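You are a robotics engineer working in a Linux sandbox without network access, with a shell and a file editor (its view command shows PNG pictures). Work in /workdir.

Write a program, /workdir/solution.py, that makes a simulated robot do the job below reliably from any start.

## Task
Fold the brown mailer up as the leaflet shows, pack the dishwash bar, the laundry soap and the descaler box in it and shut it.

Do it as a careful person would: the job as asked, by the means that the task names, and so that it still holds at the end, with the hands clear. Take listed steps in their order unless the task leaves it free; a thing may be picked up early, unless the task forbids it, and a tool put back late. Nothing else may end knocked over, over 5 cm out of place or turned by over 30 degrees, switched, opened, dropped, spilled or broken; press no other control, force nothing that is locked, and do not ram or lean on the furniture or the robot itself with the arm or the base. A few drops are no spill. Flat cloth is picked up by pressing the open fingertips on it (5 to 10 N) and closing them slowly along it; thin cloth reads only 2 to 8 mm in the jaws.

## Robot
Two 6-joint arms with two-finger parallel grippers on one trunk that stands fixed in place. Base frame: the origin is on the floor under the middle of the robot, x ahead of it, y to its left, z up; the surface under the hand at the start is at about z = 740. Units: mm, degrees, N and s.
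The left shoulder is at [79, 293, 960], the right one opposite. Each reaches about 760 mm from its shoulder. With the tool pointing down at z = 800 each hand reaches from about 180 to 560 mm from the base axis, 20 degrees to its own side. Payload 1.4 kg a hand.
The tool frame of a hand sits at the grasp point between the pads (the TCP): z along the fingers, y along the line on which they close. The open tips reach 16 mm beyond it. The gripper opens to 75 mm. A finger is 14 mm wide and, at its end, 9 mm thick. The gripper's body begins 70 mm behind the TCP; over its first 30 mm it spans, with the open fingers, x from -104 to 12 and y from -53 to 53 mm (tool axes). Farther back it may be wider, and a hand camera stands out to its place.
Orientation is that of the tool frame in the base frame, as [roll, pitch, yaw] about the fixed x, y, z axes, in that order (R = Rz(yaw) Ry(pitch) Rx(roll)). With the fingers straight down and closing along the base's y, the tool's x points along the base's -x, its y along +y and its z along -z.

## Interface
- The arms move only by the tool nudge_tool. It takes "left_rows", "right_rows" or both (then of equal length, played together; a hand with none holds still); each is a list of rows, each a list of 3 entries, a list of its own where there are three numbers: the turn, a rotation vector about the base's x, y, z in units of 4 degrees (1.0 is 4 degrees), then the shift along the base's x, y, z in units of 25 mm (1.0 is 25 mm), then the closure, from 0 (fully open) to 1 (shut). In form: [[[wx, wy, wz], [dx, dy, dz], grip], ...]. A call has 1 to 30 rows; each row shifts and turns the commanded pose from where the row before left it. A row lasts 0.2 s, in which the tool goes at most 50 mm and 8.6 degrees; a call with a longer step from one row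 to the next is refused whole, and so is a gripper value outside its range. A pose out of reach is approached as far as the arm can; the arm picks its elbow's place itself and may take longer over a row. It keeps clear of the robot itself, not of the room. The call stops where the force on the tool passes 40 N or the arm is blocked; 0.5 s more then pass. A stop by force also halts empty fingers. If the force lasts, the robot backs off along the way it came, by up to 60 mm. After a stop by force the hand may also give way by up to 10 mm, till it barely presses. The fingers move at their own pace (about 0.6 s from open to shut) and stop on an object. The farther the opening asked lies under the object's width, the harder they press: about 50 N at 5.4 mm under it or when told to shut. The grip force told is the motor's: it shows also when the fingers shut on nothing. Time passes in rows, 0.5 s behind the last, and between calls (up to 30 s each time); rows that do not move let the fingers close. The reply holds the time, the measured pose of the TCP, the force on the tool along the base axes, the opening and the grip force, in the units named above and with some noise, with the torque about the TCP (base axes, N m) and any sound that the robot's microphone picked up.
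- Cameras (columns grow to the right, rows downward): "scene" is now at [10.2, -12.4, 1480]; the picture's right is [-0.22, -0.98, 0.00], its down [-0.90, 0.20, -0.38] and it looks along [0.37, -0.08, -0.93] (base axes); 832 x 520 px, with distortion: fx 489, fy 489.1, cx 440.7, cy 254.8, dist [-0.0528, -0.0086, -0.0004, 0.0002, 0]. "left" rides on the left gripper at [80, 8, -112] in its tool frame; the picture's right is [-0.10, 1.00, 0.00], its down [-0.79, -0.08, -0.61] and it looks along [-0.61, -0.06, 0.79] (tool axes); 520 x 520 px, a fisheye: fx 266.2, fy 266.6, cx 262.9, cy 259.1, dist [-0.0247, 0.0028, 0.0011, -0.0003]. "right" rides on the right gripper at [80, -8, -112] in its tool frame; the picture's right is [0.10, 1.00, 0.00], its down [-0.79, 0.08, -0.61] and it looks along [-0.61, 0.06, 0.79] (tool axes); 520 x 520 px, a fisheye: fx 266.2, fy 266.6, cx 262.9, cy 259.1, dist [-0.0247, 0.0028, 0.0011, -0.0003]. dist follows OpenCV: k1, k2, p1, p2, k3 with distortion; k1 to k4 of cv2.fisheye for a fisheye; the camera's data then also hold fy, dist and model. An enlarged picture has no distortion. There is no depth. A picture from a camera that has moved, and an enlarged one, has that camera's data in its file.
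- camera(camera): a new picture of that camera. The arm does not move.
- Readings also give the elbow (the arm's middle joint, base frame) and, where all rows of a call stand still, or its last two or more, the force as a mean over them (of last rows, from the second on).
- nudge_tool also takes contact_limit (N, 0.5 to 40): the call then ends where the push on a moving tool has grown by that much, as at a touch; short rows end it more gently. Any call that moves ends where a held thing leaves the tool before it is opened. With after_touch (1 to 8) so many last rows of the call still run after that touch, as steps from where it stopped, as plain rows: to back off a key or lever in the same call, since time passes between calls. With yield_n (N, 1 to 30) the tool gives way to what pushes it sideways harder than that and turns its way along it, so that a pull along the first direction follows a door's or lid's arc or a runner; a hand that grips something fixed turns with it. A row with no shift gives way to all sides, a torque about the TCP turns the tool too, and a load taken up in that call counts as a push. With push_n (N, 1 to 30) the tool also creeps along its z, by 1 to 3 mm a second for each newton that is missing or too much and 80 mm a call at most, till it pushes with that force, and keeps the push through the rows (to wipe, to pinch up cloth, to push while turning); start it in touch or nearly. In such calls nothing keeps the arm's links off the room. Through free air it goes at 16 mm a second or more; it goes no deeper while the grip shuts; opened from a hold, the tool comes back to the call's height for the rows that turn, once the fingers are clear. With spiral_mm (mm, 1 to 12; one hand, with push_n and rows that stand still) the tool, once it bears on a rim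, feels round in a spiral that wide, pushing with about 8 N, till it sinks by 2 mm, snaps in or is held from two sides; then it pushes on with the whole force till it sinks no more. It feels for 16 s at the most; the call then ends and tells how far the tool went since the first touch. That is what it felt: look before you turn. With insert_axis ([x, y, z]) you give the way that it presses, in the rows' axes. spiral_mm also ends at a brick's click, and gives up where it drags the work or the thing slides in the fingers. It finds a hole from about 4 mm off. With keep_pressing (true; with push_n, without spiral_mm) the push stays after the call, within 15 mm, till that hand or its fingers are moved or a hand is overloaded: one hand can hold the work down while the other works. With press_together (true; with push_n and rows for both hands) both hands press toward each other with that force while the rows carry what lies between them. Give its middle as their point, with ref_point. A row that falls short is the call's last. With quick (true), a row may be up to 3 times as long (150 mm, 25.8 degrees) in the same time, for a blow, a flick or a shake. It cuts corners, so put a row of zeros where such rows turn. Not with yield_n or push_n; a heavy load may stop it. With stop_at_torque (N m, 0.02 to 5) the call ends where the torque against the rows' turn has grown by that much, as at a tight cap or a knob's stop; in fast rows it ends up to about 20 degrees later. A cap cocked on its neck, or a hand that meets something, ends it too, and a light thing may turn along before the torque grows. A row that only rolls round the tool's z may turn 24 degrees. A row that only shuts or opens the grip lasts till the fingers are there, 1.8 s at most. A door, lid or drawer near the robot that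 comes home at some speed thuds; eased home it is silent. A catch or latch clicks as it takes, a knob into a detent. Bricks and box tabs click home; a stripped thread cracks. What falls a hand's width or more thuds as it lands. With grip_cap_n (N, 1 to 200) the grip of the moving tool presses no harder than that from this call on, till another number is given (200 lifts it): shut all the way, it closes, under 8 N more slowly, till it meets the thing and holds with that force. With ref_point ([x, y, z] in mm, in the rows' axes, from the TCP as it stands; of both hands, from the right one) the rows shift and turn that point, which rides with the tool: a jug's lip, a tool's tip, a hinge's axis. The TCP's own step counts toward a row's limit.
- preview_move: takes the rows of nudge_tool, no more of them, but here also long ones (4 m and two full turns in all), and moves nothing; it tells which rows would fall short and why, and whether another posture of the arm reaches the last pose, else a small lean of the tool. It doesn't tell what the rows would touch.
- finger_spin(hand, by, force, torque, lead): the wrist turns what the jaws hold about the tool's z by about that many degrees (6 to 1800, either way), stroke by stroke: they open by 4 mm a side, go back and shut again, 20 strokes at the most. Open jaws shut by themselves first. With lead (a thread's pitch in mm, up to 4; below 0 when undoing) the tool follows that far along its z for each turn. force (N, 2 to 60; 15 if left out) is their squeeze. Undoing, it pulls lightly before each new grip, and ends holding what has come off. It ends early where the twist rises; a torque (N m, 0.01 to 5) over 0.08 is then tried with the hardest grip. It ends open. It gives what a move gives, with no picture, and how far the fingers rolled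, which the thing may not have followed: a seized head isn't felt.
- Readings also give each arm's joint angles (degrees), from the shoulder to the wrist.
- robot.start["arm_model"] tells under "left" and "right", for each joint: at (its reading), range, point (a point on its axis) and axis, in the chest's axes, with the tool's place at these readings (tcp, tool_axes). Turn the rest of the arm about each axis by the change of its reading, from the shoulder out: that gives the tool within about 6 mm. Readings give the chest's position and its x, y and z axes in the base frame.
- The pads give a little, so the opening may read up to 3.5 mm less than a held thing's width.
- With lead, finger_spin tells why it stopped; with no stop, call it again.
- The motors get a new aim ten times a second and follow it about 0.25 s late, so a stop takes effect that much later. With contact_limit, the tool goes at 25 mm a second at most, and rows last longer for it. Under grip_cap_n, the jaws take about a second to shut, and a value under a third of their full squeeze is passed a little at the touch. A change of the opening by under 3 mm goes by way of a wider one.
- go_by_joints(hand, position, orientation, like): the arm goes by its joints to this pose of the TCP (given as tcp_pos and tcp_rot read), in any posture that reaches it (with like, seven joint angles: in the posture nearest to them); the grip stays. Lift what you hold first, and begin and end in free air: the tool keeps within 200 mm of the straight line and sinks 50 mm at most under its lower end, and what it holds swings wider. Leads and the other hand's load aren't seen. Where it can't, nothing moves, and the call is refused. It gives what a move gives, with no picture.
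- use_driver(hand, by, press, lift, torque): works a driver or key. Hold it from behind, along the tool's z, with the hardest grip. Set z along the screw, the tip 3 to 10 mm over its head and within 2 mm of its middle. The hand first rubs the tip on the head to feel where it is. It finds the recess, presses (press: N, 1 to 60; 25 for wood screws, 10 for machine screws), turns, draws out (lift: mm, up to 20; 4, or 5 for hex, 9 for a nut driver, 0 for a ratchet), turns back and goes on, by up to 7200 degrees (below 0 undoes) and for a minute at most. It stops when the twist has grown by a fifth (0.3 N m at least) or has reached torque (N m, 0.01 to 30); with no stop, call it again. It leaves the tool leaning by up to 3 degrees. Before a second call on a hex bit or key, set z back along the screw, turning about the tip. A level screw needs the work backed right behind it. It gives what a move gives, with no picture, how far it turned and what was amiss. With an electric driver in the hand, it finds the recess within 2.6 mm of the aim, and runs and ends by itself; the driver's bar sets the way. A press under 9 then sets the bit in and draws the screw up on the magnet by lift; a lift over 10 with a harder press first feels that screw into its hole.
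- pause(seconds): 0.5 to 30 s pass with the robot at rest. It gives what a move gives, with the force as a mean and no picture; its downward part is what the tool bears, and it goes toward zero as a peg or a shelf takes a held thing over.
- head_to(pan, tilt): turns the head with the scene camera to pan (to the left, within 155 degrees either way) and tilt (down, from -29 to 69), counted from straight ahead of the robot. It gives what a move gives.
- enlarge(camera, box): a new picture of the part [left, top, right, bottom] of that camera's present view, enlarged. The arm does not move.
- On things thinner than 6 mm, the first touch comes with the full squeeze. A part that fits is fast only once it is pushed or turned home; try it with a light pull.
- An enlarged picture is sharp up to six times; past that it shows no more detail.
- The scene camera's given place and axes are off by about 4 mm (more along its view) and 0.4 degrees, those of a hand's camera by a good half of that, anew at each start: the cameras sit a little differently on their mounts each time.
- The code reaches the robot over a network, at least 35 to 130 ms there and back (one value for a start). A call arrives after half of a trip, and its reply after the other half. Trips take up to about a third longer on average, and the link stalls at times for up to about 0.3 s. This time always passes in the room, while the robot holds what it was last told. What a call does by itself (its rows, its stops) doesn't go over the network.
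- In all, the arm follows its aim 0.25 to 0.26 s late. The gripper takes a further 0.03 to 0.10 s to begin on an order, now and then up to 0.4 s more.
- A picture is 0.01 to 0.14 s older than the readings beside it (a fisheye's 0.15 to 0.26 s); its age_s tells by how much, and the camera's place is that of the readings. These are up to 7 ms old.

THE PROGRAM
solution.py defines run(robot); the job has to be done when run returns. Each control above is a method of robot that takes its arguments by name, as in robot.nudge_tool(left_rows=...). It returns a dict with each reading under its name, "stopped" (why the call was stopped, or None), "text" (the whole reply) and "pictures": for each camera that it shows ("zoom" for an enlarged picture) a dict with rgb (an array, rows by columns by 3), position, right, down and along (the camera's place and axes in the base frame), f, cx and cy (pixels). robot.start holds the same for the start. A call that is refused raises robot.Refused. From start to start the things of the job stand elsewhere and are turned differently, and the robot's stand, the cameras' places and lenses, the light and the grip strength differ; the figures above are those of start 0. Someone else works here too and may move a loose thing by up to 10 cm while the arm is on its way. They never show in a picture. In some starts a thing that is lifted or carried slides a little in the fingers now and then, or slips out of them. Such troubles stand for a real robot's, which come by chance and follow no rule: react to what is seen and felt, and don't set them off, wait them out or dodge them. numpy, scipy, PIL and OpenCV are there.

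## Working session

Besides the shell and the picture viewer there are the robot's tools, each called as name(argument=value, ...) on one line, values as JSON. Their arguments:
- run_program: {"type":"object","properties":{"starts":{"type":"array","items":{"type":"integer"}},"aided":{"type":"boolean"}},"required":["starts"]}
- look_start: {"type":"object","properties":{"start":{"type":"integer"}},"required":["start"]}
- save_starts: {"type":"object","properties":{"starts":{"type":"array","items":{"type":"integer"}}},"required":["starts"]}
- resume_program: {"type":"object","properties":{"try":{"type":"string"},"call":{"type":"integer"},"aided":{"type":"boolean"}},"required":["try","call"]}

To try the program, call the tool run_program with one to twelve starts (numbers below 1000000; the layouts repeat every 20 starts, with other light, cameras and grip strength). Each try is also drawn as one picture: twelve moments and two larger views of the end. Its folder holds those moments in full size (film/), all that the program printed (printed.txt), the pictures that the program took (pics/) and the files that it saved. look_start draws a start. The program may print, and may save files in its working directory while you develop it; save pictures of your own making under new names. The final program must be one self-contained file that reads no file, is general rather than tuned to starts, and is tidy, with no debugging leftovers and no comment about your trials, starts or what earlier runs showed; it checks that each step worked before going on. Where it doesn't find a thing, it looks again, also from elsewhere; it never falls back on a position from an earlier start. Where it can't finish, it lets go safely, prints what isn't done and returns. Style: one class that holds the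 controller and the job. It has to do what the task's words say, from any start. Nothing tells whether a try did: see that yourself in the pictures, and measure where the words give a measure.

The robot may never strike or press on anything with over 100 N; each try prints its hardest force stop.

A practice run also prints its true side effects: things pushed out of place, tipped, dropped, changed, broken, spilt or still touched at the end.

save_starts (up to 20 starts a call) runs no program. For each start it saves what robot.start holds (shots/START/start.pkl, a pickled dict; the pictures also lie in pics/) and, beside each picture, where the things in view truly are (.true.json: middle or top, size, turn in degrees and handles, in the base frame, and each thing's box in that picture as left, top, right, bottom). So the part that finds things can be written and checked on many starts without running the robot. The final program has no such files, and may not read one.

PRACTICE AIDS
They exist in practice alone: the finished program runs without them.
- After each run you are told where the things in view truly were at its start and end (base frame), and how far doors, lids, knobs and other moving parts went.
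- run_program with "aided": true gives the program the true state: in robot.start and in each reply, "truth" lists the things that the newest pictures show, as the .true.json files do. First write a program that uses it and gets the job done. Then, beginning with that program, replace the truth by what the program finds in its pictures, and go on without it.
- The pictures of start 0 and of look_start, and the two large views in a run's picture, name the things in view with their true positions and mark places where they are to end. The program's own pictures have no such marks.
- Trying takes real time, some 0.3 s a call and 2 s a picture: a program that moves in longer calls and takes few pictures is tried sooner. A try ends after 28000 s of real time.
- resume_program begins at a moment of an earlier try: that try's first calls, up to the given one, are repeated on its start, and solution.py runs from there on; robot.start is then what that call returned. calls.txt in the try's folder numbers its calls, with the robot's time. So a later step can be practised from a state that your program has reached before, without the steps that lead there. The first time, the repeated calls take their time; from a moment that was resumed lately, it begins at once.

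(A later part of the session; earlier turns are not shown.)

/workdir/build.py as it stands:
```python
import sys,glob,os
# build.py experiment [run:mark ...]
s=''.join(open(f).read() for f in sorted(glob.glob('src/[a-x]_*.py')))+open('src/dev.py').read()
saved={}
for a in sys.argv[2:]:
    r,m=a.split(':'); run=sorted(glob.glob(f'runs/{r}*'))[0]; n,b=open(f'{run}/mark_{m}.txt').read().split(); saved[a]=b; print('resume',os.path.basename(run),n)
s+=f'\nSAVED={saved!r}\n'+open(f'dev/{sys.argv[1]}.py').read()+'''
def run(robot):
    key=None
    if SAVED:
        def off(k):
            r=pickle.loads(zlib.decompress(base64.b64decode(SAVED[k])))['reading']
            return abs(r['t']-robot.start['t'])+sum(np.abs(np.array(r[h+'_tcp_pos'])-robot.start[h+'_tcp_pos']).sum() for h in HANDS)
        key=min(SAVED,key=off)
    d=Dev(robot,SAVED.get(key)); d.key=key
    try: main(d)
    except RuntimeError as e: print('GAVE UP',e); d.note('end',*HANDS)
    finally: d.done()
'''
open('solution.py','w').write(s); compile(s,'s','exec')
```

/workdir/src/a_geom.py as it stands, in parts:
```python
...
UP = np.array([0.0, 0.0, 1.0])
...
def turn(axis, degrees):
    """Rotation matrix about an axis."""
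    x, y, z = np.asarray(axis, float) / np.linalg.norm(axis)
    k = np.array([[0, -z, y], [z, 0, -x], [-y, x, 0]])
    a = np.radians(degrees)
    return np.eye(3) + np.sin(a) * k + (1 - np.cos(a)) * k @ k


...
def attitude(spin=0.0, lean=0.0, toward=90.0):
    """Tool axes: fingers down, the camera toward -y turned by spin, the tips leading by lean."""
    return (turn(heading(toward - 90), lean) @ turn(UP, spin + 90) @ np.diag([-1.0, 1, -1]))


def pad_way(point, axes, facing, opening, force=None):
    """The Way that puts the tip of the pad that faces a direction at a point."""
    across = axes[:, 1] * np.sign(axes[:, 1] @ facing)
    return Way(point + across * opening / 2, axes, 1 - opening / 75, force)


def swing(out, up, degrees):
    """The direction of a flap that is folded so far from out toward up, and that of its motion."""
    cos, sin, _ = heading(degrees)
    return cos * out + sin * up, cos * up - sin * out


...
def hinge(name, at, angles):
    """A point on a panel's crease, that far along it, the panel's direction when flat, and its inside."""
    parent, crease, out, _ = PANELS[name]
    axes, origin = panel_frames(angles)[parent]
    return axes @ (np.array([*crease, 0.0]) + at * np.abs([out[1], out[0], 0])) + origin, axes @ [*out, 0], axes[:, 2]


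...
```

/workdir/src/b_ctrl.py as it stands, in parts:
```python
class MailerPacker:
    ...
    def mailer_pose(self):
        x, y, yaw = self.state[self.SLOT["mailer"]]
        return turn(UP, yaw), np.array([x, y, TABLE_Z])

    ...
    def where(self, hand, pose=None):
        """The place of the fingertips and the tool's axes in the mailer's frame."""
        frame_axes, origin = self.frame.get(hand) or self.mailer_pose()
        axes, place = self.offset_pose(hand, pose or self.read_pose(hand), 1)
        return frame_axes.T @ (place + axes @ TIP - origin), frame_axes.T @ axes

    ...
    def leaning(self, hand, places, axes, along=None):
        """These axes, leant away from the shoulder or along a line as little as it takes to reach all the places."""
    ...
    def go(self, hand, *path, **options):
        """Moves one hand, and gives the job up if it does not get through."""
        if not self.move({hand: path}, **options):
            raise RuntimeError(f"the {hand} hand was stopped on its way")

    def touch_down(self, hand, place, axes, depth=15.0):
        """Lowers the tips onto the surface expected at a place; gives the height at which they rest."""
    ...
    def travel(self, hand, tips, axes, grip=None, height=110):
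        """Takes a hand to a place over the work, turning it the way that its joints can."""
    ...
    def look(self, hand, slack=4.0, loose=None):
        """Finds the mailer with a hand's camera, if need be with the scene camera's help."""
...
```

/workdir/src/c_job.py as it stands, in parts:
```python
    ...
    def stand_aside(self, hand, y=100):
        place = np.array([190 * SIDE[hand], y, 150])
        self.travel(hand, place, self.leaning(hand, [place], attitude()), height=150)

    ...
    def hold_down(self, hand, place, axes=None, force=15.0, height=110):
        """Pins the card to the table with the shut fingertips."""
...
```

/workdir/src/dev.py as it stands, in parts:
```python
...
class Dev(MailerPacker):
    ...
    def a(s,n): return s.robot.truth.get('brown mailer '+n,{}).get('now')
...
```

run_program(starts=[14,19,13], aided=true)

```text
start 14: the program ran to its end; ended at 129 s after 100 calls; force stops 0; side effects: parcel lid is still touched; picture: runs/049_start14/film.png
truly, at the start (base frame, mm): brown mailer middle [324.0, -141.0, 741.0], turned -85.0 degrees; dishwash bar middle [511.0, 231.0, 752.0], turned 101.0 degrees; brown mailer inside top [328.0, -141.0, 743.0], turned -85.0 degrees; laundry soap middle [428.0, 210.0, 752.0], turned 104.0 degrees; descaler box middle [346.0, 190.0, 752.0], turned 107.0 degrees; brown mailer left outer wall middle [312.0, -2.0, 741.0], turned to 0.0 degrees (shut 90.0, open 0.0); brown mailer back wall middle [422.0, -132.0, 741.0], turned to -0.0 degrees (shut 90.0, open 0.0); brown mailer front wall middle [227.0, -150.0, 741.0], turned to 0.0 degrees (shut 90.0, open 0.0); brown mailer left wall top middle [309.0, 33.0, 741.0], turned to 0.0 degrees (shut 90.0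, open 0.0); brown mailer left back ear middle [409.0, 2.0, 741.0], turned to 0.0 degrees (shut 90.0, open 0.0); brown mailer left front ear middle [216.0, -15.0, 741.0], turned to -0.0 degrees (shut 90.0, open 0.0); bath cleaner card middle [246.0, 574.0, 778.0], turned -90.0 degrees; shelf divider middle [310.0, 397.0, 775.0], turned 0.0 degrees; brown mailer left inner wall middle [306.0, 67.0, 741.0], turned to 0.0 degrees (shut 90.0, open 0.0); shelf divider middle [360.0, 397.0, 775.0], turned 0.0 degrees; brown mailer right outer wall middle [336.0, -280.0, 741.0], turned to 0.0 degrees (shut 90.0, open 0.0)
truly, at the end (base frame, mm): brown mailer middle [319.0, -124.0, 742.0], turned -63.0 degrees; dishwash bar middle [511.0, 231.0, 752.0], turned 101.0 degrees; brown mailer inside top [323.0, -122.0, 743.0], turned -63.0 degrees; laundry soap middle [428.0, 210.0, 752.0], turned 104.0 degrees; descaler box middle [346.0, 190.0, 752.0], turned 107.0 degrees; brown mailer left lid wing middle [439.0, 73.0, 742.0], turned to 0.3 degrees (shut 90.0, open 0.0); brown mailer right lid wing middle [549.0, -142.0, 742.0], turned to 0.1 degrees (shut 90.0, open 0.0); brown mailer lid middle [492.0, -35.0, 741.0], turned to 0.0 degrees (shut 90.0, open 0.0); brown mailer back wall middle [407.0, -79.0, 741.0], turned to -0.0 degrees (shut 90.0, open 0.0); brown mailer left back ear middle [344.0, 40.0, 742.0], turned to 0.1 degrees (shut 90.0, open 0.0); brown mailer right back ear middle [467.0, -200.0, 742.0], turned to 0.0 degrees (shut 90.0, open 0.0); brown mailer tuck flap middle [575.0, 7.0, 742.0], turned to 0.1 degrees (shut 90.0, open 0.0); picking tray middle [428.0, 210.0, 745.0], turned 104.0 degrees; brown mailer left outer wall middle [255.0, 0.0,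 741.0], turned to 0.0 degrees (shut 90.0, open 0.0); mailer leaflet middle [754.0, -102.0, 873.0], turned -85.0 degrees; brown mailer right outer wall middle [383.0, -249.0, 742.0], turned to -0.0 degrees (shut 90.0, open 0.0)
truly, parts that move: brown mailer left outer wall turns from 90 (shut) to 0 (open) degrees: 0 at the start, 0 to 0 on the way, 0 at the end; brown mailer back wall turns from 90 (shut) to 0 (open) degrees: -0 at the start, -0 to -0 on the way, -0 at the end; brown mailer front wall turns from 90 (shut) to 0 (open) degrees: 0 at the start, 0 to 0 on the way, 0 at the end; brown mailer left wall top turns from 90 (shut) to 0 (open) degrees: 0 at the start, 0 to 0 on the way, -0 at the end; brown mailer left back ear turns from 90 (shut) to 0 (open) degrees: 0 at the start, 0 to 0.1 on the way, 0.1 at the end; brown mailer left front ear turns from 90 (shut) to 0 (open) degrees: -0 at the start, -0 to -0 on the way, -0 at the end; brown mailer left inner wall turns from 90 (shut) to 0 (open) degrees: 0 at the start, 0 to 0 on the way, -0 at the end; brown mailer right outer wall turns from 90 (shut) to 0 (open) degrees: 0 at the start, 0 to 0 on the way, -0 at the end
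  look 3 scene 345 0.99 chg [-7.6 -1.2  6.1 -0.  -0.4  0.4] M [ 318.3 -144.3  -84.4] 
  tips right True [ 1.5 -1.   1.5]
  look 7 right 194 0.99 chg [ 7.2  3.6  1.4  0.2 -2.2  1.1] M [ 317.3 -144.9  -84.4] 
  look 9 right 176 0.99 chg [-1.5 -2.1 -0.8 -0.2  0.   0.1] M [ 316.4 -144.3  -84.5] 
  look 11 right 209 1.00 chg [-0.1  1.1  0.5  0.2  0.2 -0.1] M [ 316.7 -143.2  -84.5] 
  tips left True [ 3.6 -0.2 -2.4]
  look 16 left 198 0.99 chg [ 8.7  1.9  3.1 -1.6  1.9 -0.2] M [ 319.4 -145.5  -84.7] 
  look 18 left 170 0.98 chg [ 1.  -1.2  0.3  0.5  0.  -0.1] M [ 320.1 -146.6  -84.7] 
  look 20 left 211 0.99 chg [ 0.2 -0.4  0.2  0.1  0.3 -0.1] M [ 320.5 -147.   -84.8] 
MARK cal 20 t 30.9 [[324.0, -141.0, 741.0] -85.0  ]
  look 30 right 178 0.99 chg [ -3.2 -14.5  -0.    0.3   0.   -4.3] M [ 313.5 -127.4  -62.4] 
MARK slid 30 t 43.8 [[319.0, -123.0, 742.0] -63.0  ]
  look 40 right 126 0.95 chg [ 2.6 -2.2  0.  -0.  -0.2  0. ] M [ 315.6 -128.4  -62.5] rw=-0
  look 47 right 128 0.96 chg [ 0.6 -0.6 -0.2 -0.  -0.1  0. ] M [ 315.9 -128.8  -62.5] rw=-0
  look 54 right 124 0.95 chg [ 0.1 -0.1 -0.3  0.  -0.1  0.1] M [ 315.9 -128.9  -62.5] rw=-0
  look 61 right 126 0.95 chg [ 0.3 -0.7 -0.1  0.  -0.1 -0. ] M [ 316.1 -129.3  -62.5] rw=0
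  look 68 right 122 0.95 chg [ 0.1  0.  -0.2 -0.  -0.1  0. ] M [ 316.1 -129.3  -62.5] rw=0
  look 75 right 126 0.95 chg [ 0.2 -0.5  0.1 -0.  -0.1  0. ] M [ 316.1 -129.6  -62.5] rw=0
  look 82 right 123 0.94 chg [ 0.1  0.3 -0.3 -0.  -0.1  0. ] M [ 316.1 -129.4  -62.5] rw=0
  look 89 right 124 0.95 chg [ 0.9 -0.4 -0.  -0.  -0.1 -0.1] M [ 316.8 -129.2  -62.7] rw=0
  look 96 right 125 0.95 chg [-0.1 -0.1  0.1 -0.  -0.1  0.1] M [ 316.7 -129.6  -62.5] rw=-0
GAVE UP the right wing could not be lifted
100 end l:[-64.2 178.6  -2.4] lag[18. -4. 12.] F[ 1.  1. 18.] w0.0 r:[107.9 202.5  52. ] lag[-1. -2. -2.] F[ 2.  5. -1.] w74.8 [[319.0, -124.0, 742.0] -63.0  ]

start 19: the program ran to its end; ended at 146 s after 119 calls; force stops 0; side effects: parcel lid is still touched; picture: runs/049_start19/film.png
truly, at the start (base frame, mm): brown mailer middle [432.0, -200.0, 741.0], turned -97.0 degrees; dishwash bar middle [481.0, 129.0, 752.0], turned -93.0 degrees; brown mailer inside top [436.0, -201.0, 743.0], turned -97.0 degrees; laundry soap middle [566.0, 129.0, 752.0], turned -90.0 degrees; descaler box middle [651.0, 130.0, 752.0], turned -86.0 degrees; brown mailer front wall middle [335.0, -188.0, 741.0], turned to 0.0 degrees (shut 90.0, open 0.0); bath cleaner card middle [346.0, 474.0, 778.0], turned -90.0 degrees; brown mailer right front ear middle [320.0, -322.0, 741.0], turned to -0.0 degrees (shut 90.0, open 0.0); brown mailer left front ear middle [353.0, -54.0, 741.0], turned to -0.0 degrees (shut 90.0, open 0.0); brown mailer right outer wall middle [415.0, -339.0, 741.0], turned to 0.0 degrees (shut 90.0, open 0.0); floor wash card middle [346.0, 586.0, 778.0], turned -90.0 degrees; brown mailer left outer wall middle [450.0, -61.0, 741.0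], turned to 0.0 degrees (shut 90.0, open 0.0); brown mailer right wall top middle [411.0, -374.0, 741.0], turned to 0.0 degrees (shut 90.0, open 0.0); brown mailer back wall middle [530.0, -212.0, 741.0], turned to -0.0 degrees (shut 90.0, open 0.0); shelf divider middle [410.0, 297.0, 775.0], turned 0.0 degrees; brown mailer left wall top middle [454.0, -27.0, 741.0], turned to 0.0 degrees (shut 90.0, open 0.0)
truly, at the end (base frame, mm): brown mailer middle [350.0, -209.0, 742.0], turned -62.0 degrees; dishwash bar middle [481.0, 129.0, 752.0], turned -93.0 degrees; brown mailer inside top [354.0, -207.0, 743.0], turned -62.0 degrees; laundry soap middle [566.0, 129.0, 752.0], turned -90.0 degrees; descaler box middle [651.0, 130.0, 752.0], turned -86.0 degrees; brown mailer left lid wing middle [467.0, -11.0, 742.0], turned to 0.2 degrees (shut 90.0, open 0.0); brown mailer lid middle [522.0, -118.0, 741.0], turned to 0.0 degrees (shut 90.0, open 0.0); brown mailer right lid wing middle [580.0, -224.0, 741.0], turned to 0.0 degrees (shut 90.0, open 0.0); brown mailer back wall middle [437.0, -163.0, 741.0], turned to -0.0 degrees (shut 90.0, open 0.0); brown mailer left back ear middle [372.0, -45.0, 742.0], turned to 0.1 degrees (shut 90.0, open 0.0); brown mailer right back ear middle [499.0, -283.0, 742.0], turned to 0.0 degrees (shut 90.0, open 0.0); brown mailer tuck flap middle [604.0, -75.0, 742.0], turned to 0.1 degrees (shut 90.0, open 0.0); brown mailer left outer wall middle [285.0, -86.0, 742.0], turned to 0.0 degrees (shut 90.0, open 0.0); brown mailer right outer wall middle [415.0, -333.0, 742.0], turned to -0.0 degrees (shut 90.0, open 0.0); brown mailer left wall top middle [268.0, -55.0, 742.0], turned to 0.2 degrees (shut 90.0, open 0.0); brown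 mailer right wall top middle [432.0, -364.0, 742.0], turned to -0.0 degrees (shut 90.0, open 0.0)
truly, parts that move: brown mailer front wall turns from 90 (shut) to 0 (open) degrees: 0 at the start, 0 to 0 on the way, 0 at the end; brown mailer right front ear turns from 90 (shut) to 0 (open) degrees: -0 at the start, -0 to -0 on the way, -0 at the end; brown mailer left front ear turns from 90 (shut) to 0 (open) degrees: -0 at the start, -0 to -0 on the way, -0 at the end; brown mailer right outer wall turns from 90 (shut) to 0 (open) degrees: 0 at the start, 0 to 0 on the way, -0 at the end; brown mailer left outer wall turns from 90 (shut) to 0 (open) degrees: 0 at the start, 0 to 0 on the way, 0 at the end; brown mailer right wall top turns from 90 (shut) to 0 (open) degrees: 0 at the start, 0 to 0 on the way, -0 at the end; brown mailer back wall turns from 90 (shut) to 0 (open) degrees: -0 at the start, -0 to -0 on the way, -0 at the end; brown mailer left wall top turns from 90 (shut) to 0 (open) degrees: 0 at the start, 0 to 0.2 on the way, 0.2 at the end
  look 3 scene 349 0.99 chg [-1.9  0.4  0.1 -0.1 -0.1  0. ] M [ 424.2 -198.4  -96.7] 
  tips right True [1.7 1.7 0.9]
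  look 7 right 201 0.99 chg [ 6.4 -6.8 -4.9  1.8  3.3  0.3] M [ 435.9 -196.7  -96.4] 
  look 9 right 159 0.98 chg [4.7 0.8 2.6 0.  0.4 0.2] M [ 439.2 -197.3  -96.2] 
  look 11 right 210 0.99 chg [ 0.4  0.8  2.3  0.3  0.4 -0.4] M [ 440.3 -196.2  -96.2] 
   SHORT 12 right hand out of reach, approached as far as the arm can: row 3 (row 3: joint 4 at its end (1 is at the shoulder); short by 38.0 mm and 0.0 degrees)
  tips left False [0. 0. 0.]
  look 15 left 199 0.99 chg [-10.  -12.9  13.4  -3.5  -0.1   2.4] M [ 438.3 -193.   -95.9] 
  tips left True [ 3.5  2.1 -3. ]
  look 19 left 181 0.98 chg [ 0.6  1.7 -3.3  0.2  0.3  0. ] M [ 438.3 -193.1  -95.8] 
  look 21 left 194 0.99 chg [ 0.7 -0.9 -1.9 -0.2  0.   0.1] M [ 438.2 -193.2  -95.8] 
MARK cal 21 t 27.4 [[432.0, -200.0, 741.0] -97.0  ]
  look 29 right 187 0.97 chg [  0.7 -17.3   1.9   0.1   0.5  -9.6] M [ 368.  -196.2  -67.4] 
  look 37 right 189 0.97 chg [ -0.4 -11.5   1.1   0.1   0.4  -6.4] M [ 362.7 -199.3  -64.2] 
  look 45 right 180 0.98 chg [-1.5 -3.9  1.7  0.1  0.3 -2.8] M [ 358.1 -201.9  -60.7] 
MARK slid 45 t 57.1 [[350.0, -209.0, 741.0] -62.0  ]
  look 55 right 133 0.99 chg [ 2.8 -0.  -0.9 -0.1  0.3  0.2] M [ 360.8 -202.7  -60.5] rw=-0
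  look 62 right 133 0.99 chg [ 7.2  0.5  3.9  0.3 -0.3 -0.1] M [ 367.2 -201.7  -60.6] rw=1
  look 69 right 121 0.97 chg [-7.5 -0.7 -2.4 -0.2  0.4  0.2] M [ 360.8 -203.6  -60.3] rw=-1
  look 76 right 133 0.99 chg [ 2.5  0.4  0.8  0.   0.1 -0.1] M [ 363.  -203.2  -60.4] rw=0
  look 83 right 133 0.99 chg [ 2.7  0.1 -0.6 -0.1  0.1 -0. ] M [ 365.4 -203.   -60.4] rw=-0
  look 90 right 132 0.98 chg [-1.5 -0.3 -0.5 -0.1  0.2  0. ] M [ 364.2 -203.5  -60.4] rw=-0
  look 97 right FAILED
  look 98 scene 271 0.90 chg [-1.9 -7.   0.6  0.   0.   0.8] M [ 357.8 -202.8  -60.9] rw=0
  look 99 right 134 0.99 chg [ 7.2  1.6  1.6  0.1 -0.   0.5] M [ 364.9 -203.   -60.4] rw=1
  look 106 right FAILED
  look 107 scene 269 0.89 chg [-2.2 -7.4  0.4  0.   0.   0.8] M [ 358.2 -202.7  -60.8] rw=0
  look 108 right 132 0.97 chg [ 7.3  2.   1.6  0.1 -0.   0.5] M [ 365.4 -202.5  -60.4] rw=1
  look 115 right 117 0.88 chg [-9.7 -2.4 -4.3 -0.5  0.3  0.2] M [ 357.1 -205.   -60.2] rw=-3
GAVE UP the right wing could not be lifted
119 end l:[-64.5 182.5  -4.4] lag[28.  2. 19.] F[-1. -1. 15.] w0.0 r:[112.  203.5  63.7] lag[ 3. -0.  4.] F[ 4.  6. -0.] w74.7 [[350.0, -209.0, 742.0] -62.0  ]

start 13: the program ran to its end; ended at 178 s after 131 calls; force stops 0; side effects: none; picture: runs/049_start13/film.png
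truly, at the start (base frame, mm): brown mailer middle [332.0, -106.0, 741.0], turned -83.0 degrees; dishwash bar middle [513.0, 208.0, 752.0], turned 72.0 degrees; brown mailer inside top [336.0, -106.0, 743.0], turned -83.0 degrees; laundry soap middle [431.0, 230.0, 752.0], turned 75.0 degrees; descaler box middle [349.0, 252.0, 752.0], turned 78.0 degrees; picking tray middle [431.0, 230.0, 745.0], turned 75.0 degrees; brown mailer left front ear middle [220.0, 16.0, 741.0], turned to -0.0 degrees (shut 90.0, open 0.0); brown mailer front wall middle [235.0, -118.0, 741.0], turned to 0.0 degrees (shut 90.0, open 0.0); brown mailer left outer wall middle [315.0, 33.0, 741.0], turned to 0.0 degrees (shut 90.0, open 0.0); shelf divider middle [360.0, 397.0, 775.0], turned 0.0 degrees; shelf divider middle [410.0, 397.0, 775.0], turned 0.0 degrees; shelf divider middle [310.0, 397.0, 775.0], turned 0.0 degrees; brown mailer left wall top middle [311.0, 67.0, 741.0], turned to 0.0 degrees (shut 90.0, open 0.0); shelf divider middle [460.0, 397.0, 775.0], turned 0.0 degrees; divider holder middle [410.0, 397.0, 750.0], turned -90.0 degrees; brown mailer left inner wall middle [307.0, 101.0, 741.0], turned to 0.0 degrees (shut 90.0, open 0.0)
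truly, at the end (base frame, mm): brown mailer middle [343.0, -97.0, 741.0], turned -95.0 degrees; dishwash bar middle [513.0, 208.0, 752.0], turned 72.0 degrees; brown mailer inside top [347.0, -97.0, 743.0], turned -95.0 degrees; laundry soap middle [431.0, 230.0, 752.0], turned 75.0 degrees; descaler box middle [349.0, 252.0, 752.0], turned 78.0 degrees; brown mailer back wall middle [425.0, -104.0, 769.0], turned to 60.5 degrees (shut 90.0, open 0.0); brown mailer lid middle [505.0, -110.0, 800.0], turned to -57.3 degrees (shut 90.0, open 0.0); brown mailer left lid wing middle [514.0, -15.0, 824.0], turned to 93.5 degrees (shut 90.0, open 0.0); brown mailer left wall top middle [358.0, 78.0, 742.0], turned to 0.0 degrees (shut 90.0, open 0.0); brown mailer left inner wall middle [361.0, 112.0, 742.0], turned to 0.0 degrees (shut 90.0, open 0.0); brown mailer left back ear middle [436.0, 31.0, 768.0], turned to -0.5 degrees (shut 90.0, open 0.0); brown mailer left outer wall middle [355.0, 43.0, 742.0], turned to 0.0 degrees (shut 90.0, open 0.0); brown mailer right lid wing middle [497.0, -207.0, 824.0], turned to 89.4 degrees (shut 90.0, open 0.0); brown mailer left front ear middle [258.0, 46.0, 742.0], turned to 0.6 degrees (shut 90.0, open 0.0); brown mailer right back ear middle [413.0, -238.0, 768.0], turned to -0.5 degrees (shut 90.0, open 0.0); brown mailer front wall middle [246.0, -88.0, 742.0], turned to 0.2 degrees (shut 90.0, open 0.0)
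truly, parts that move: brown mailer left front ear turns from 90 (shut) to 0 (open) degrees: -0 at the start, -0 to 0.6 on the way, 0.6 at the end; brown mailer front wall turns from 90 (shut) to 0 (open) degrees: 0 at the start, 0 to 0.2 on the way, 0.2 at the end; brown mailer left outer wall turns from 90 (shut) to 0 (open) degrees: 0 at the start, 0 to 0.4 on the way, 0 at the end; brown mailer left wall top turns from 90 (shut) to 0 (open) degrees: 0 at the start, 0 to 0 on the way, 0 at the end; brown mailer left inner wall turns from 90 (shut) to 0 (open) degrees: 0 at the start, 0 to 0 on the way, 0 at the end; brown mailer right inner wall turns from 90 (shut) to 0 (open) degrees: 0 at the start, 0 to 0 on the way, -0 at the end; brown mailer right wall top turns from 90 (shut) to 0 (open) degrees: 0 at the start, 0 to 0 on the way, 0 at the end; brown mailer right front ear turns from 90 (shut) to 0 (open) degrees: -0 at the start, -0 to -0 on the way, 0 at the end
  look 3 scene 348 0.99 chg [-6.5 -2.5 -1.2  0.1 -0.3  0.4] M [ 329.3 -108.2  -82.8] 
  tips right True [ 3.1 -3.1 -2.1]
  look 7 right 197 0.99 chg [ 3.6  5.7  1.1  2.3 -1.2  0. ] M [ 327.7 -109.6  -82.9] 
  look 9 right 174 0.99 chg [ 0.5 -3.  -0.2 -0.4  0.1  0.4] M [ 327.1 -109.1  -82.9] 
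  look 11 right 195 0.98 chg [-1.3  2.3  0.5  0.8  0.1 -0.8] M [ 326.7 -105.3  -83.1] 
  tips left True [ 0.9  1.3 -0.2]
  look 16 left 186 0.99 chg [  8.5 -26.5  23.3  -4.6  -6.   -2.4] M [ 324.7 -102.7  -83. ] 
  look 18 left 188 0.99 chg [ -5.2   8.6 -11.6   1.2   0.8  -0.5] M [ 323.3 -102.9  -82.7] 
  look 20 left 214 0.99 chg [-4.4  0.3 -6.1  0.2  0.7  0.8] M [ 323.3 -104.   -82.6] 
MARK cal 20 t 29.4 [[332.0, -106.0, 741.0] -83.0  ]
  look 30 right 178 0.98 chg [ -7.5 -13.8   1.5   0.    0.2  -6.2] M [ 315.8 -107.1  -65.9] 
  look 40 right 172 0.98 chg [-3.  -6.7  1.5  0.1  0.  -3.1] M [ 313.  -109.1  -61.5] 
MARK slid 40 t 51.3 [[321.0, -114.0, 741.0] -62.0  ]
  look 51 right 125 0.96 chg [ 1.3 -2.2 -1.6 -0.2  0.  -0.2] M [ 313.9 -110.   -61.7] rw=-0
  look 60 right 124 0.95 chg [ 0.6  0.5 -0.8 -0.1  0.   0.2] M [ 314.3 -110.2  -61.6] rw=0
  look 67 right 124 0.95 chg [-0.3  0.5 -1.4 -0.2  0.   0.1] M [ 313.9 -110.   -61.5] rw=2
MARK rw 76 t 97.8 [[321.0, -114.0, 742.0] -62.0  rlw=93]
  look 85 left 138 0.95 chg [-6.3  2.6 -5.9  0.5  0.5 -0.2] M [ 310.9 -108.1  -61.7] rw=89 lw=-1
  look 94 left 130 0.94 chg [ 2.7 -0.4 -4.4  0.3  0.4 -0.6] M [ 312.2 -107.6  -62.4] rw=91 lw=1
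MARK lw 105 t 137.8 [[321.0, -112.0, 742.0] -63.0  rlw=89 llw=95]
  look 113 right 156 0.85 chg [ 3.4 -4.2 -1.7 -0.1  0.  -0.3] M [ 315.2 -110.3  -62.7] rw=89 lw=94
125 rest r:[ 95.1 127.5  78.2] lag[-1. -2. -1.] F[-0. -3. -0.] w1.8 [[322.0, -114.0, 742.0] -63.0  bw=69 rlw=90 l=-59 llw=94]
126 carry r:[ 95.6 129.1  72.7] lag[-1. -0.  0.] F[-0.  2.  1.] w1.8 [[343.0, -96.0, 741.0] -95.0  bw=60 rlw=89 l=-50 llw=94?]
  look 129 right 192 0.89 chg [-5.7  2.7  1.4 -0.   0.1  0.3] M [338.5 -93.2 -94.7] rw=89 lw=94 b=60 l=-56
MARK z 129 t 170.7 [[343.0, -97.0, 741.0] -95.0  bw=60 rlw=89 l=-57 llw=94]
   SHORT 131 right hand out of reach, approached as far as the arm can: row 13 (row 13: the arm would meet the other arm; short by 8.0 mm and 4.0 degrees)
GAVE UP the right hand was stopped on its way
131 end l:[-188.9    0.5  150.5] lag[1. 0. 1.] F[-1. -1.  0.] w0.0 r:[-22.   29.5 146.1] lag[0. 0. 0.] F[ 1. -2. -1.] w0.0 [[343.0, -97.0, 741.0] -95.0  bw=60 rlw=89 l=-57 llw=94]
```

```bash
cd /workdir; cat > dev/x3.py <<'E'
def main(d):
    d.quiet=('touch',)
    hand,name='right','right wing'
    d.stand_aside(hand); d.hold_down('left',(-62,180),attitude(0,10,0))
    root,out,up=hinge(name,205,{}); length=53
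    first=True
    for tilt,sq,fast in [(t,s,f) for f in (0,1) for t in (4,2.5,1,6) for s in (9.3,13)]:
        edge=root+length*out
        tool=d.leaning(hand,[edge-30*out+70*UP,edge-65*out+30*UP],turn(np.cross(UP,out),tilt)@attitude(),np.cross(UP,out))
        if first:
            d.travel(hand,pad_way(edge+7*out+50*UP,tool,-out,75).tips,tool,0.,80); d.look(hand); first=False
        edge=edge-1.5*UP
        beside=pad_way(edge+7*out,tool,-out,75).tips
        d.go(hand,(beside+18*UP,tool),(beside+8*UP,tool))
        z=d.touch_down(hand,beside,tool); edge[2]+=z-beside[2]
        squeeze=-out*sq
        d.go(hand,*[pad_way(edge,tool,-out,75,squeeze-p*UP) for p in (4,4,3)],step=10)
        p1,a1=d.where(hand); F=d.mailer_pose()[0].T@d.reading[hand+'_contact_force']
        A=np.array([0.3,1] if fast else [0,0.12,0.3,0.5,0.75,1])*16
        d.go(hand,*[pad_way(edge+length*(swing(out,up,a)[0]-out),tool,-out,75,squeeze) for a in A],step=25 if fast else 10)
        p2,a2=d.where(hand)
        print('T',tilt,sq,fast,'z%.1f'%z,'sq x%.1f z%.1f t%.1f'%(p1[0],p1[2],np.degrees(np.arcsin(-a1[0,2]))),F[[0,2]].round(),'lift x%.0f z%.0f'%(p2[0],p2[2]),'->',d.a('right lid wing'))
        d.go(hand,(beside+[0,0,p2[2]+3],tool),step=25)
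        if d.a('right lid wing')>0.6:
            on=pad_way(edge-10*out,tool,-out,75).tips
            d.go(hand,(on+20*UP,tool),(on,tool),step=25)
E
python3 build.py x3 049_start19:slid 049_start14:slid
```

```text
resume 049_start19 45
resume 049_start14 30
```

resume_program(try="049_start14", call=30, aided=true)

```text
start 14: the program ran to its end; ended at 176 s after 102 calls; force stops 0; side effects: parcel lid is still touched; parcel right dust is still touched; picture: runs/050_start14/film.png
truly, at the start (base frame, mm): brown mailer middle [324.0, -141.0, 741.0], turned -85.0 degrees; dishwash bar middle [511.0, 231.0, 752.0], turned 101.0 degrees; brown mailer inside top [328.0, -141.0, 743.0], turned -85.0 degrees; laundry soap middle [428.0, 210.0, 752.0], turned 104.0 degrees; descaler box middle [346.0, 190.0, 752.0], turned 107.0 degrees; brown mailer left outer wall middle [312.0, -2.0, 741.0], turned to 0.0 degrees (shut 90.0, open 0.0); brown mailer back wall middle [422.0, -132.0, 741.0], turned to -0.0 degrees (shut 90.0, open 0.0); brown mailer front wall middle [227.0, -150.0, 741.0], turned to 0.0 degrees (shut 90.0, open 0.0); brown mailer left wall top middle [309.0, 33.0, 741.0], turned to 0.0 degrees (shut 90.0, open 0.0); brown mailer left back ear middle [409.0, 2.0, 741.0], turned to 0.0 degrees (shut 90.0, open 0.0); brown mailer left front ear middle [216.0, -15.0, 741.0], turned to -0.0 degrees (shut 90.0, open 0.0); bath cleaner card middle [246.0, 574.0, 778.0], turned -90.0 degrees; shelf divider middle [310.0, 397.0, 775.0], turned 0.0 degrees; brown mailer left inner wall middle [306.0, 67.0, 741.0], turned to 0.0 degrees (shut 90.0, open 0.0); shelf divider middle [360.0, 397.0, 775.0], turned 0.0 degrees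; brown mailer right outer wall middle [336.0, -280.0, 741.0], turned to 0.0 degrees (shut 90.0, open 0.0)
truly, at the end (base frame, mm): brown mailer middle [319.0, -124.0, 742.0], turned -63.0 degrees; dishwash bar middle [511.0, 231.0, 752.0], turned 101.0 degrees; brown mailer inside top [323.0, -122.0, 743.0], turned -63.0 degrees; laundry soap middle [428.0, 210.0, 752.0], turned 104.0 degrees; descaler box middle [346.0, 190.0, 752.0], turned 107.0 degrees; brown mailer right lid wing middle [549.0, -140.0, 741.0], turned to -0.0 degrees (shut 90.0, open 0.0); brown mailer left lid wing middle [438.0, 74.0, 742.0], turned to 0.2 degrees (shut 90.0, open 0.0); brown mailer lid middle [492.0, -34.0, 741.0], turned to 0.0 degrees (shut 90.0, open 0.0); brown mailer back wall middle [406.0, -78.0, 741.0], turned to -0.0 degrees (shut 90.0, open 0.0); brown mailer left back ear middle [343.0, 41.0, 742.0], turned to 0.1 degrees (shut 90.0, open 0.0); brown mailer right back ear middle [467.0, -199.0, 742.0], turned to 0.2 degrees (shut 90.0, open 0.0); brown mailer tuck flap middle [574.0, 9.0, 742.0], turned to 0.1 degrees (shut 90.0, open 0.0); picking tray middle [428.0, 210.0, 745.0], turned 104.0 degrees; brown mailer left outer wall middle [255.0, 0.0, 742.0], turned to 0.0 degrees (shut 90.0, open 0.0); brown mailer right outer wall middle [384.0, -248.0, 742.0], turned to 0.0 degrees (shut 90.0, open 0.0); mailer leaflet middle [754.0, -102.0, 873.0], turned -85.0 degrees
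truly, parts that move: brown mailer left outer wall turns from 90 (shut) to 0 (open) degrees: 0 at the start, 0 to 0 on the way, 0 at the end; brown mailer back wall turns from 90 (shut) to 0 (open) degrees: -0 at the start, -0 to -0 on the way, -0 at the end; brown mailer front wall turns from 90 (shut) to 0 (open) degrees: 0 at the start, 0 to 0 on the way, 0 at the end; brown mailer left wall top turns from 90 (shut) to 0 (open) degrees: 0 at the start, 0 to 0 on the way, -0 at the end; brown mailer left back ear turns from 90 (shut) to 0 (open) degrees: 0 at the start, 0 to 0.1 on the way, 0.1 at the end; brown mailer left front ear turns from 90 (shut) to 0 (open) degrees: -0 at the start, -0 to -0 on the way, -0 at the end; brown mailer left inner wall turns from 90 (shut) to 0 (open) degrees: 0 at the start, 0 to 0 on the way, -0 at the end; brown mailer right outer wall turns from 90 (shut) to 0 (open) degrees: 0 at the start, 0 to 0.1 on the way, 0 at the end
  look 40 right 123 0.94 chg [ 3.5 -2.   0.2 -0.  -0.2  0.2] M [ 316.3 -128.5  -62.4] 
T 4 9.3 0 z3.2 sq x106.3 z4.2 t5.3 [7. 4.] lift x80 z19 -> 0.5
T 4 13 0 z3.4 sq x104.5 z4.6 t6.0 [9. 2.] lift x103 z17 -> 12.2
T 2.5 9.3 0 z2.2 sq x106.1 z3.5 t4.0 [7. 3.] lift x105 z16 -> 12.8
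T 2.5 13 0 z2.0 sq x104.3 z2.5 t4.1 [10.  2.] lift x104 z16 -> 12.9
T 1 9.3 0 z2.4 sq x106.2 z2.5 t2.7 [8. 2.] lift x105 z17 -> 14.4
T 1 13 0 z2.2 sq x104.1 z1.9 t3.0 [10.  3.] lift x103 z17 -> 15.1
T 6 9.3 0 z5.0 sq x106.4 z6.3 t7.3 [7. 1.] lift x105 z19 -> 14.1
T 6 13 0 z5.0 sq x104.3 z5.6 t7.7 [9. 3.] lift x103 z19 -> 13.7
T 4 9.3 1 z3.0 sq x106.5 z4.0 t5.1 [5. 2.] lift x105 z17 -> 13.3
T 4 13 1 z3.0 sq x104.3 z4.6 t5.9 [11.  3.] lift x103 z18 -> 14.1
T 2.5 9.3 1 z2.0 sq x105.9 z2.6 t3.9 [7. 4.] lift x104 z18 -> 15.6
T 2.5 13 1 z2.0 sq x104.3 z2.9 t4.3 [10.  2.] lift x102 z17 -> 15.3
T 1 9.3 1 z2.0 sq x105.7 z2.2 t2.7 [7. 1.] lift x104 z16 -> 15.5
T 1 13 1 z2.1 sq x104.2 z2.3 t3.1 [9. 1.] lift x103 z17 -> 16.3
T 6 9.3 1 z4.5 sq x106.5 z5.8 t7.4 [7. 5.] lift x105 z19 -> 14.8
T 6 13 1 z4.4 sq x104.5 z6.1 t7.9 [10.  2.] lift x103 z19 -> 15.9
```

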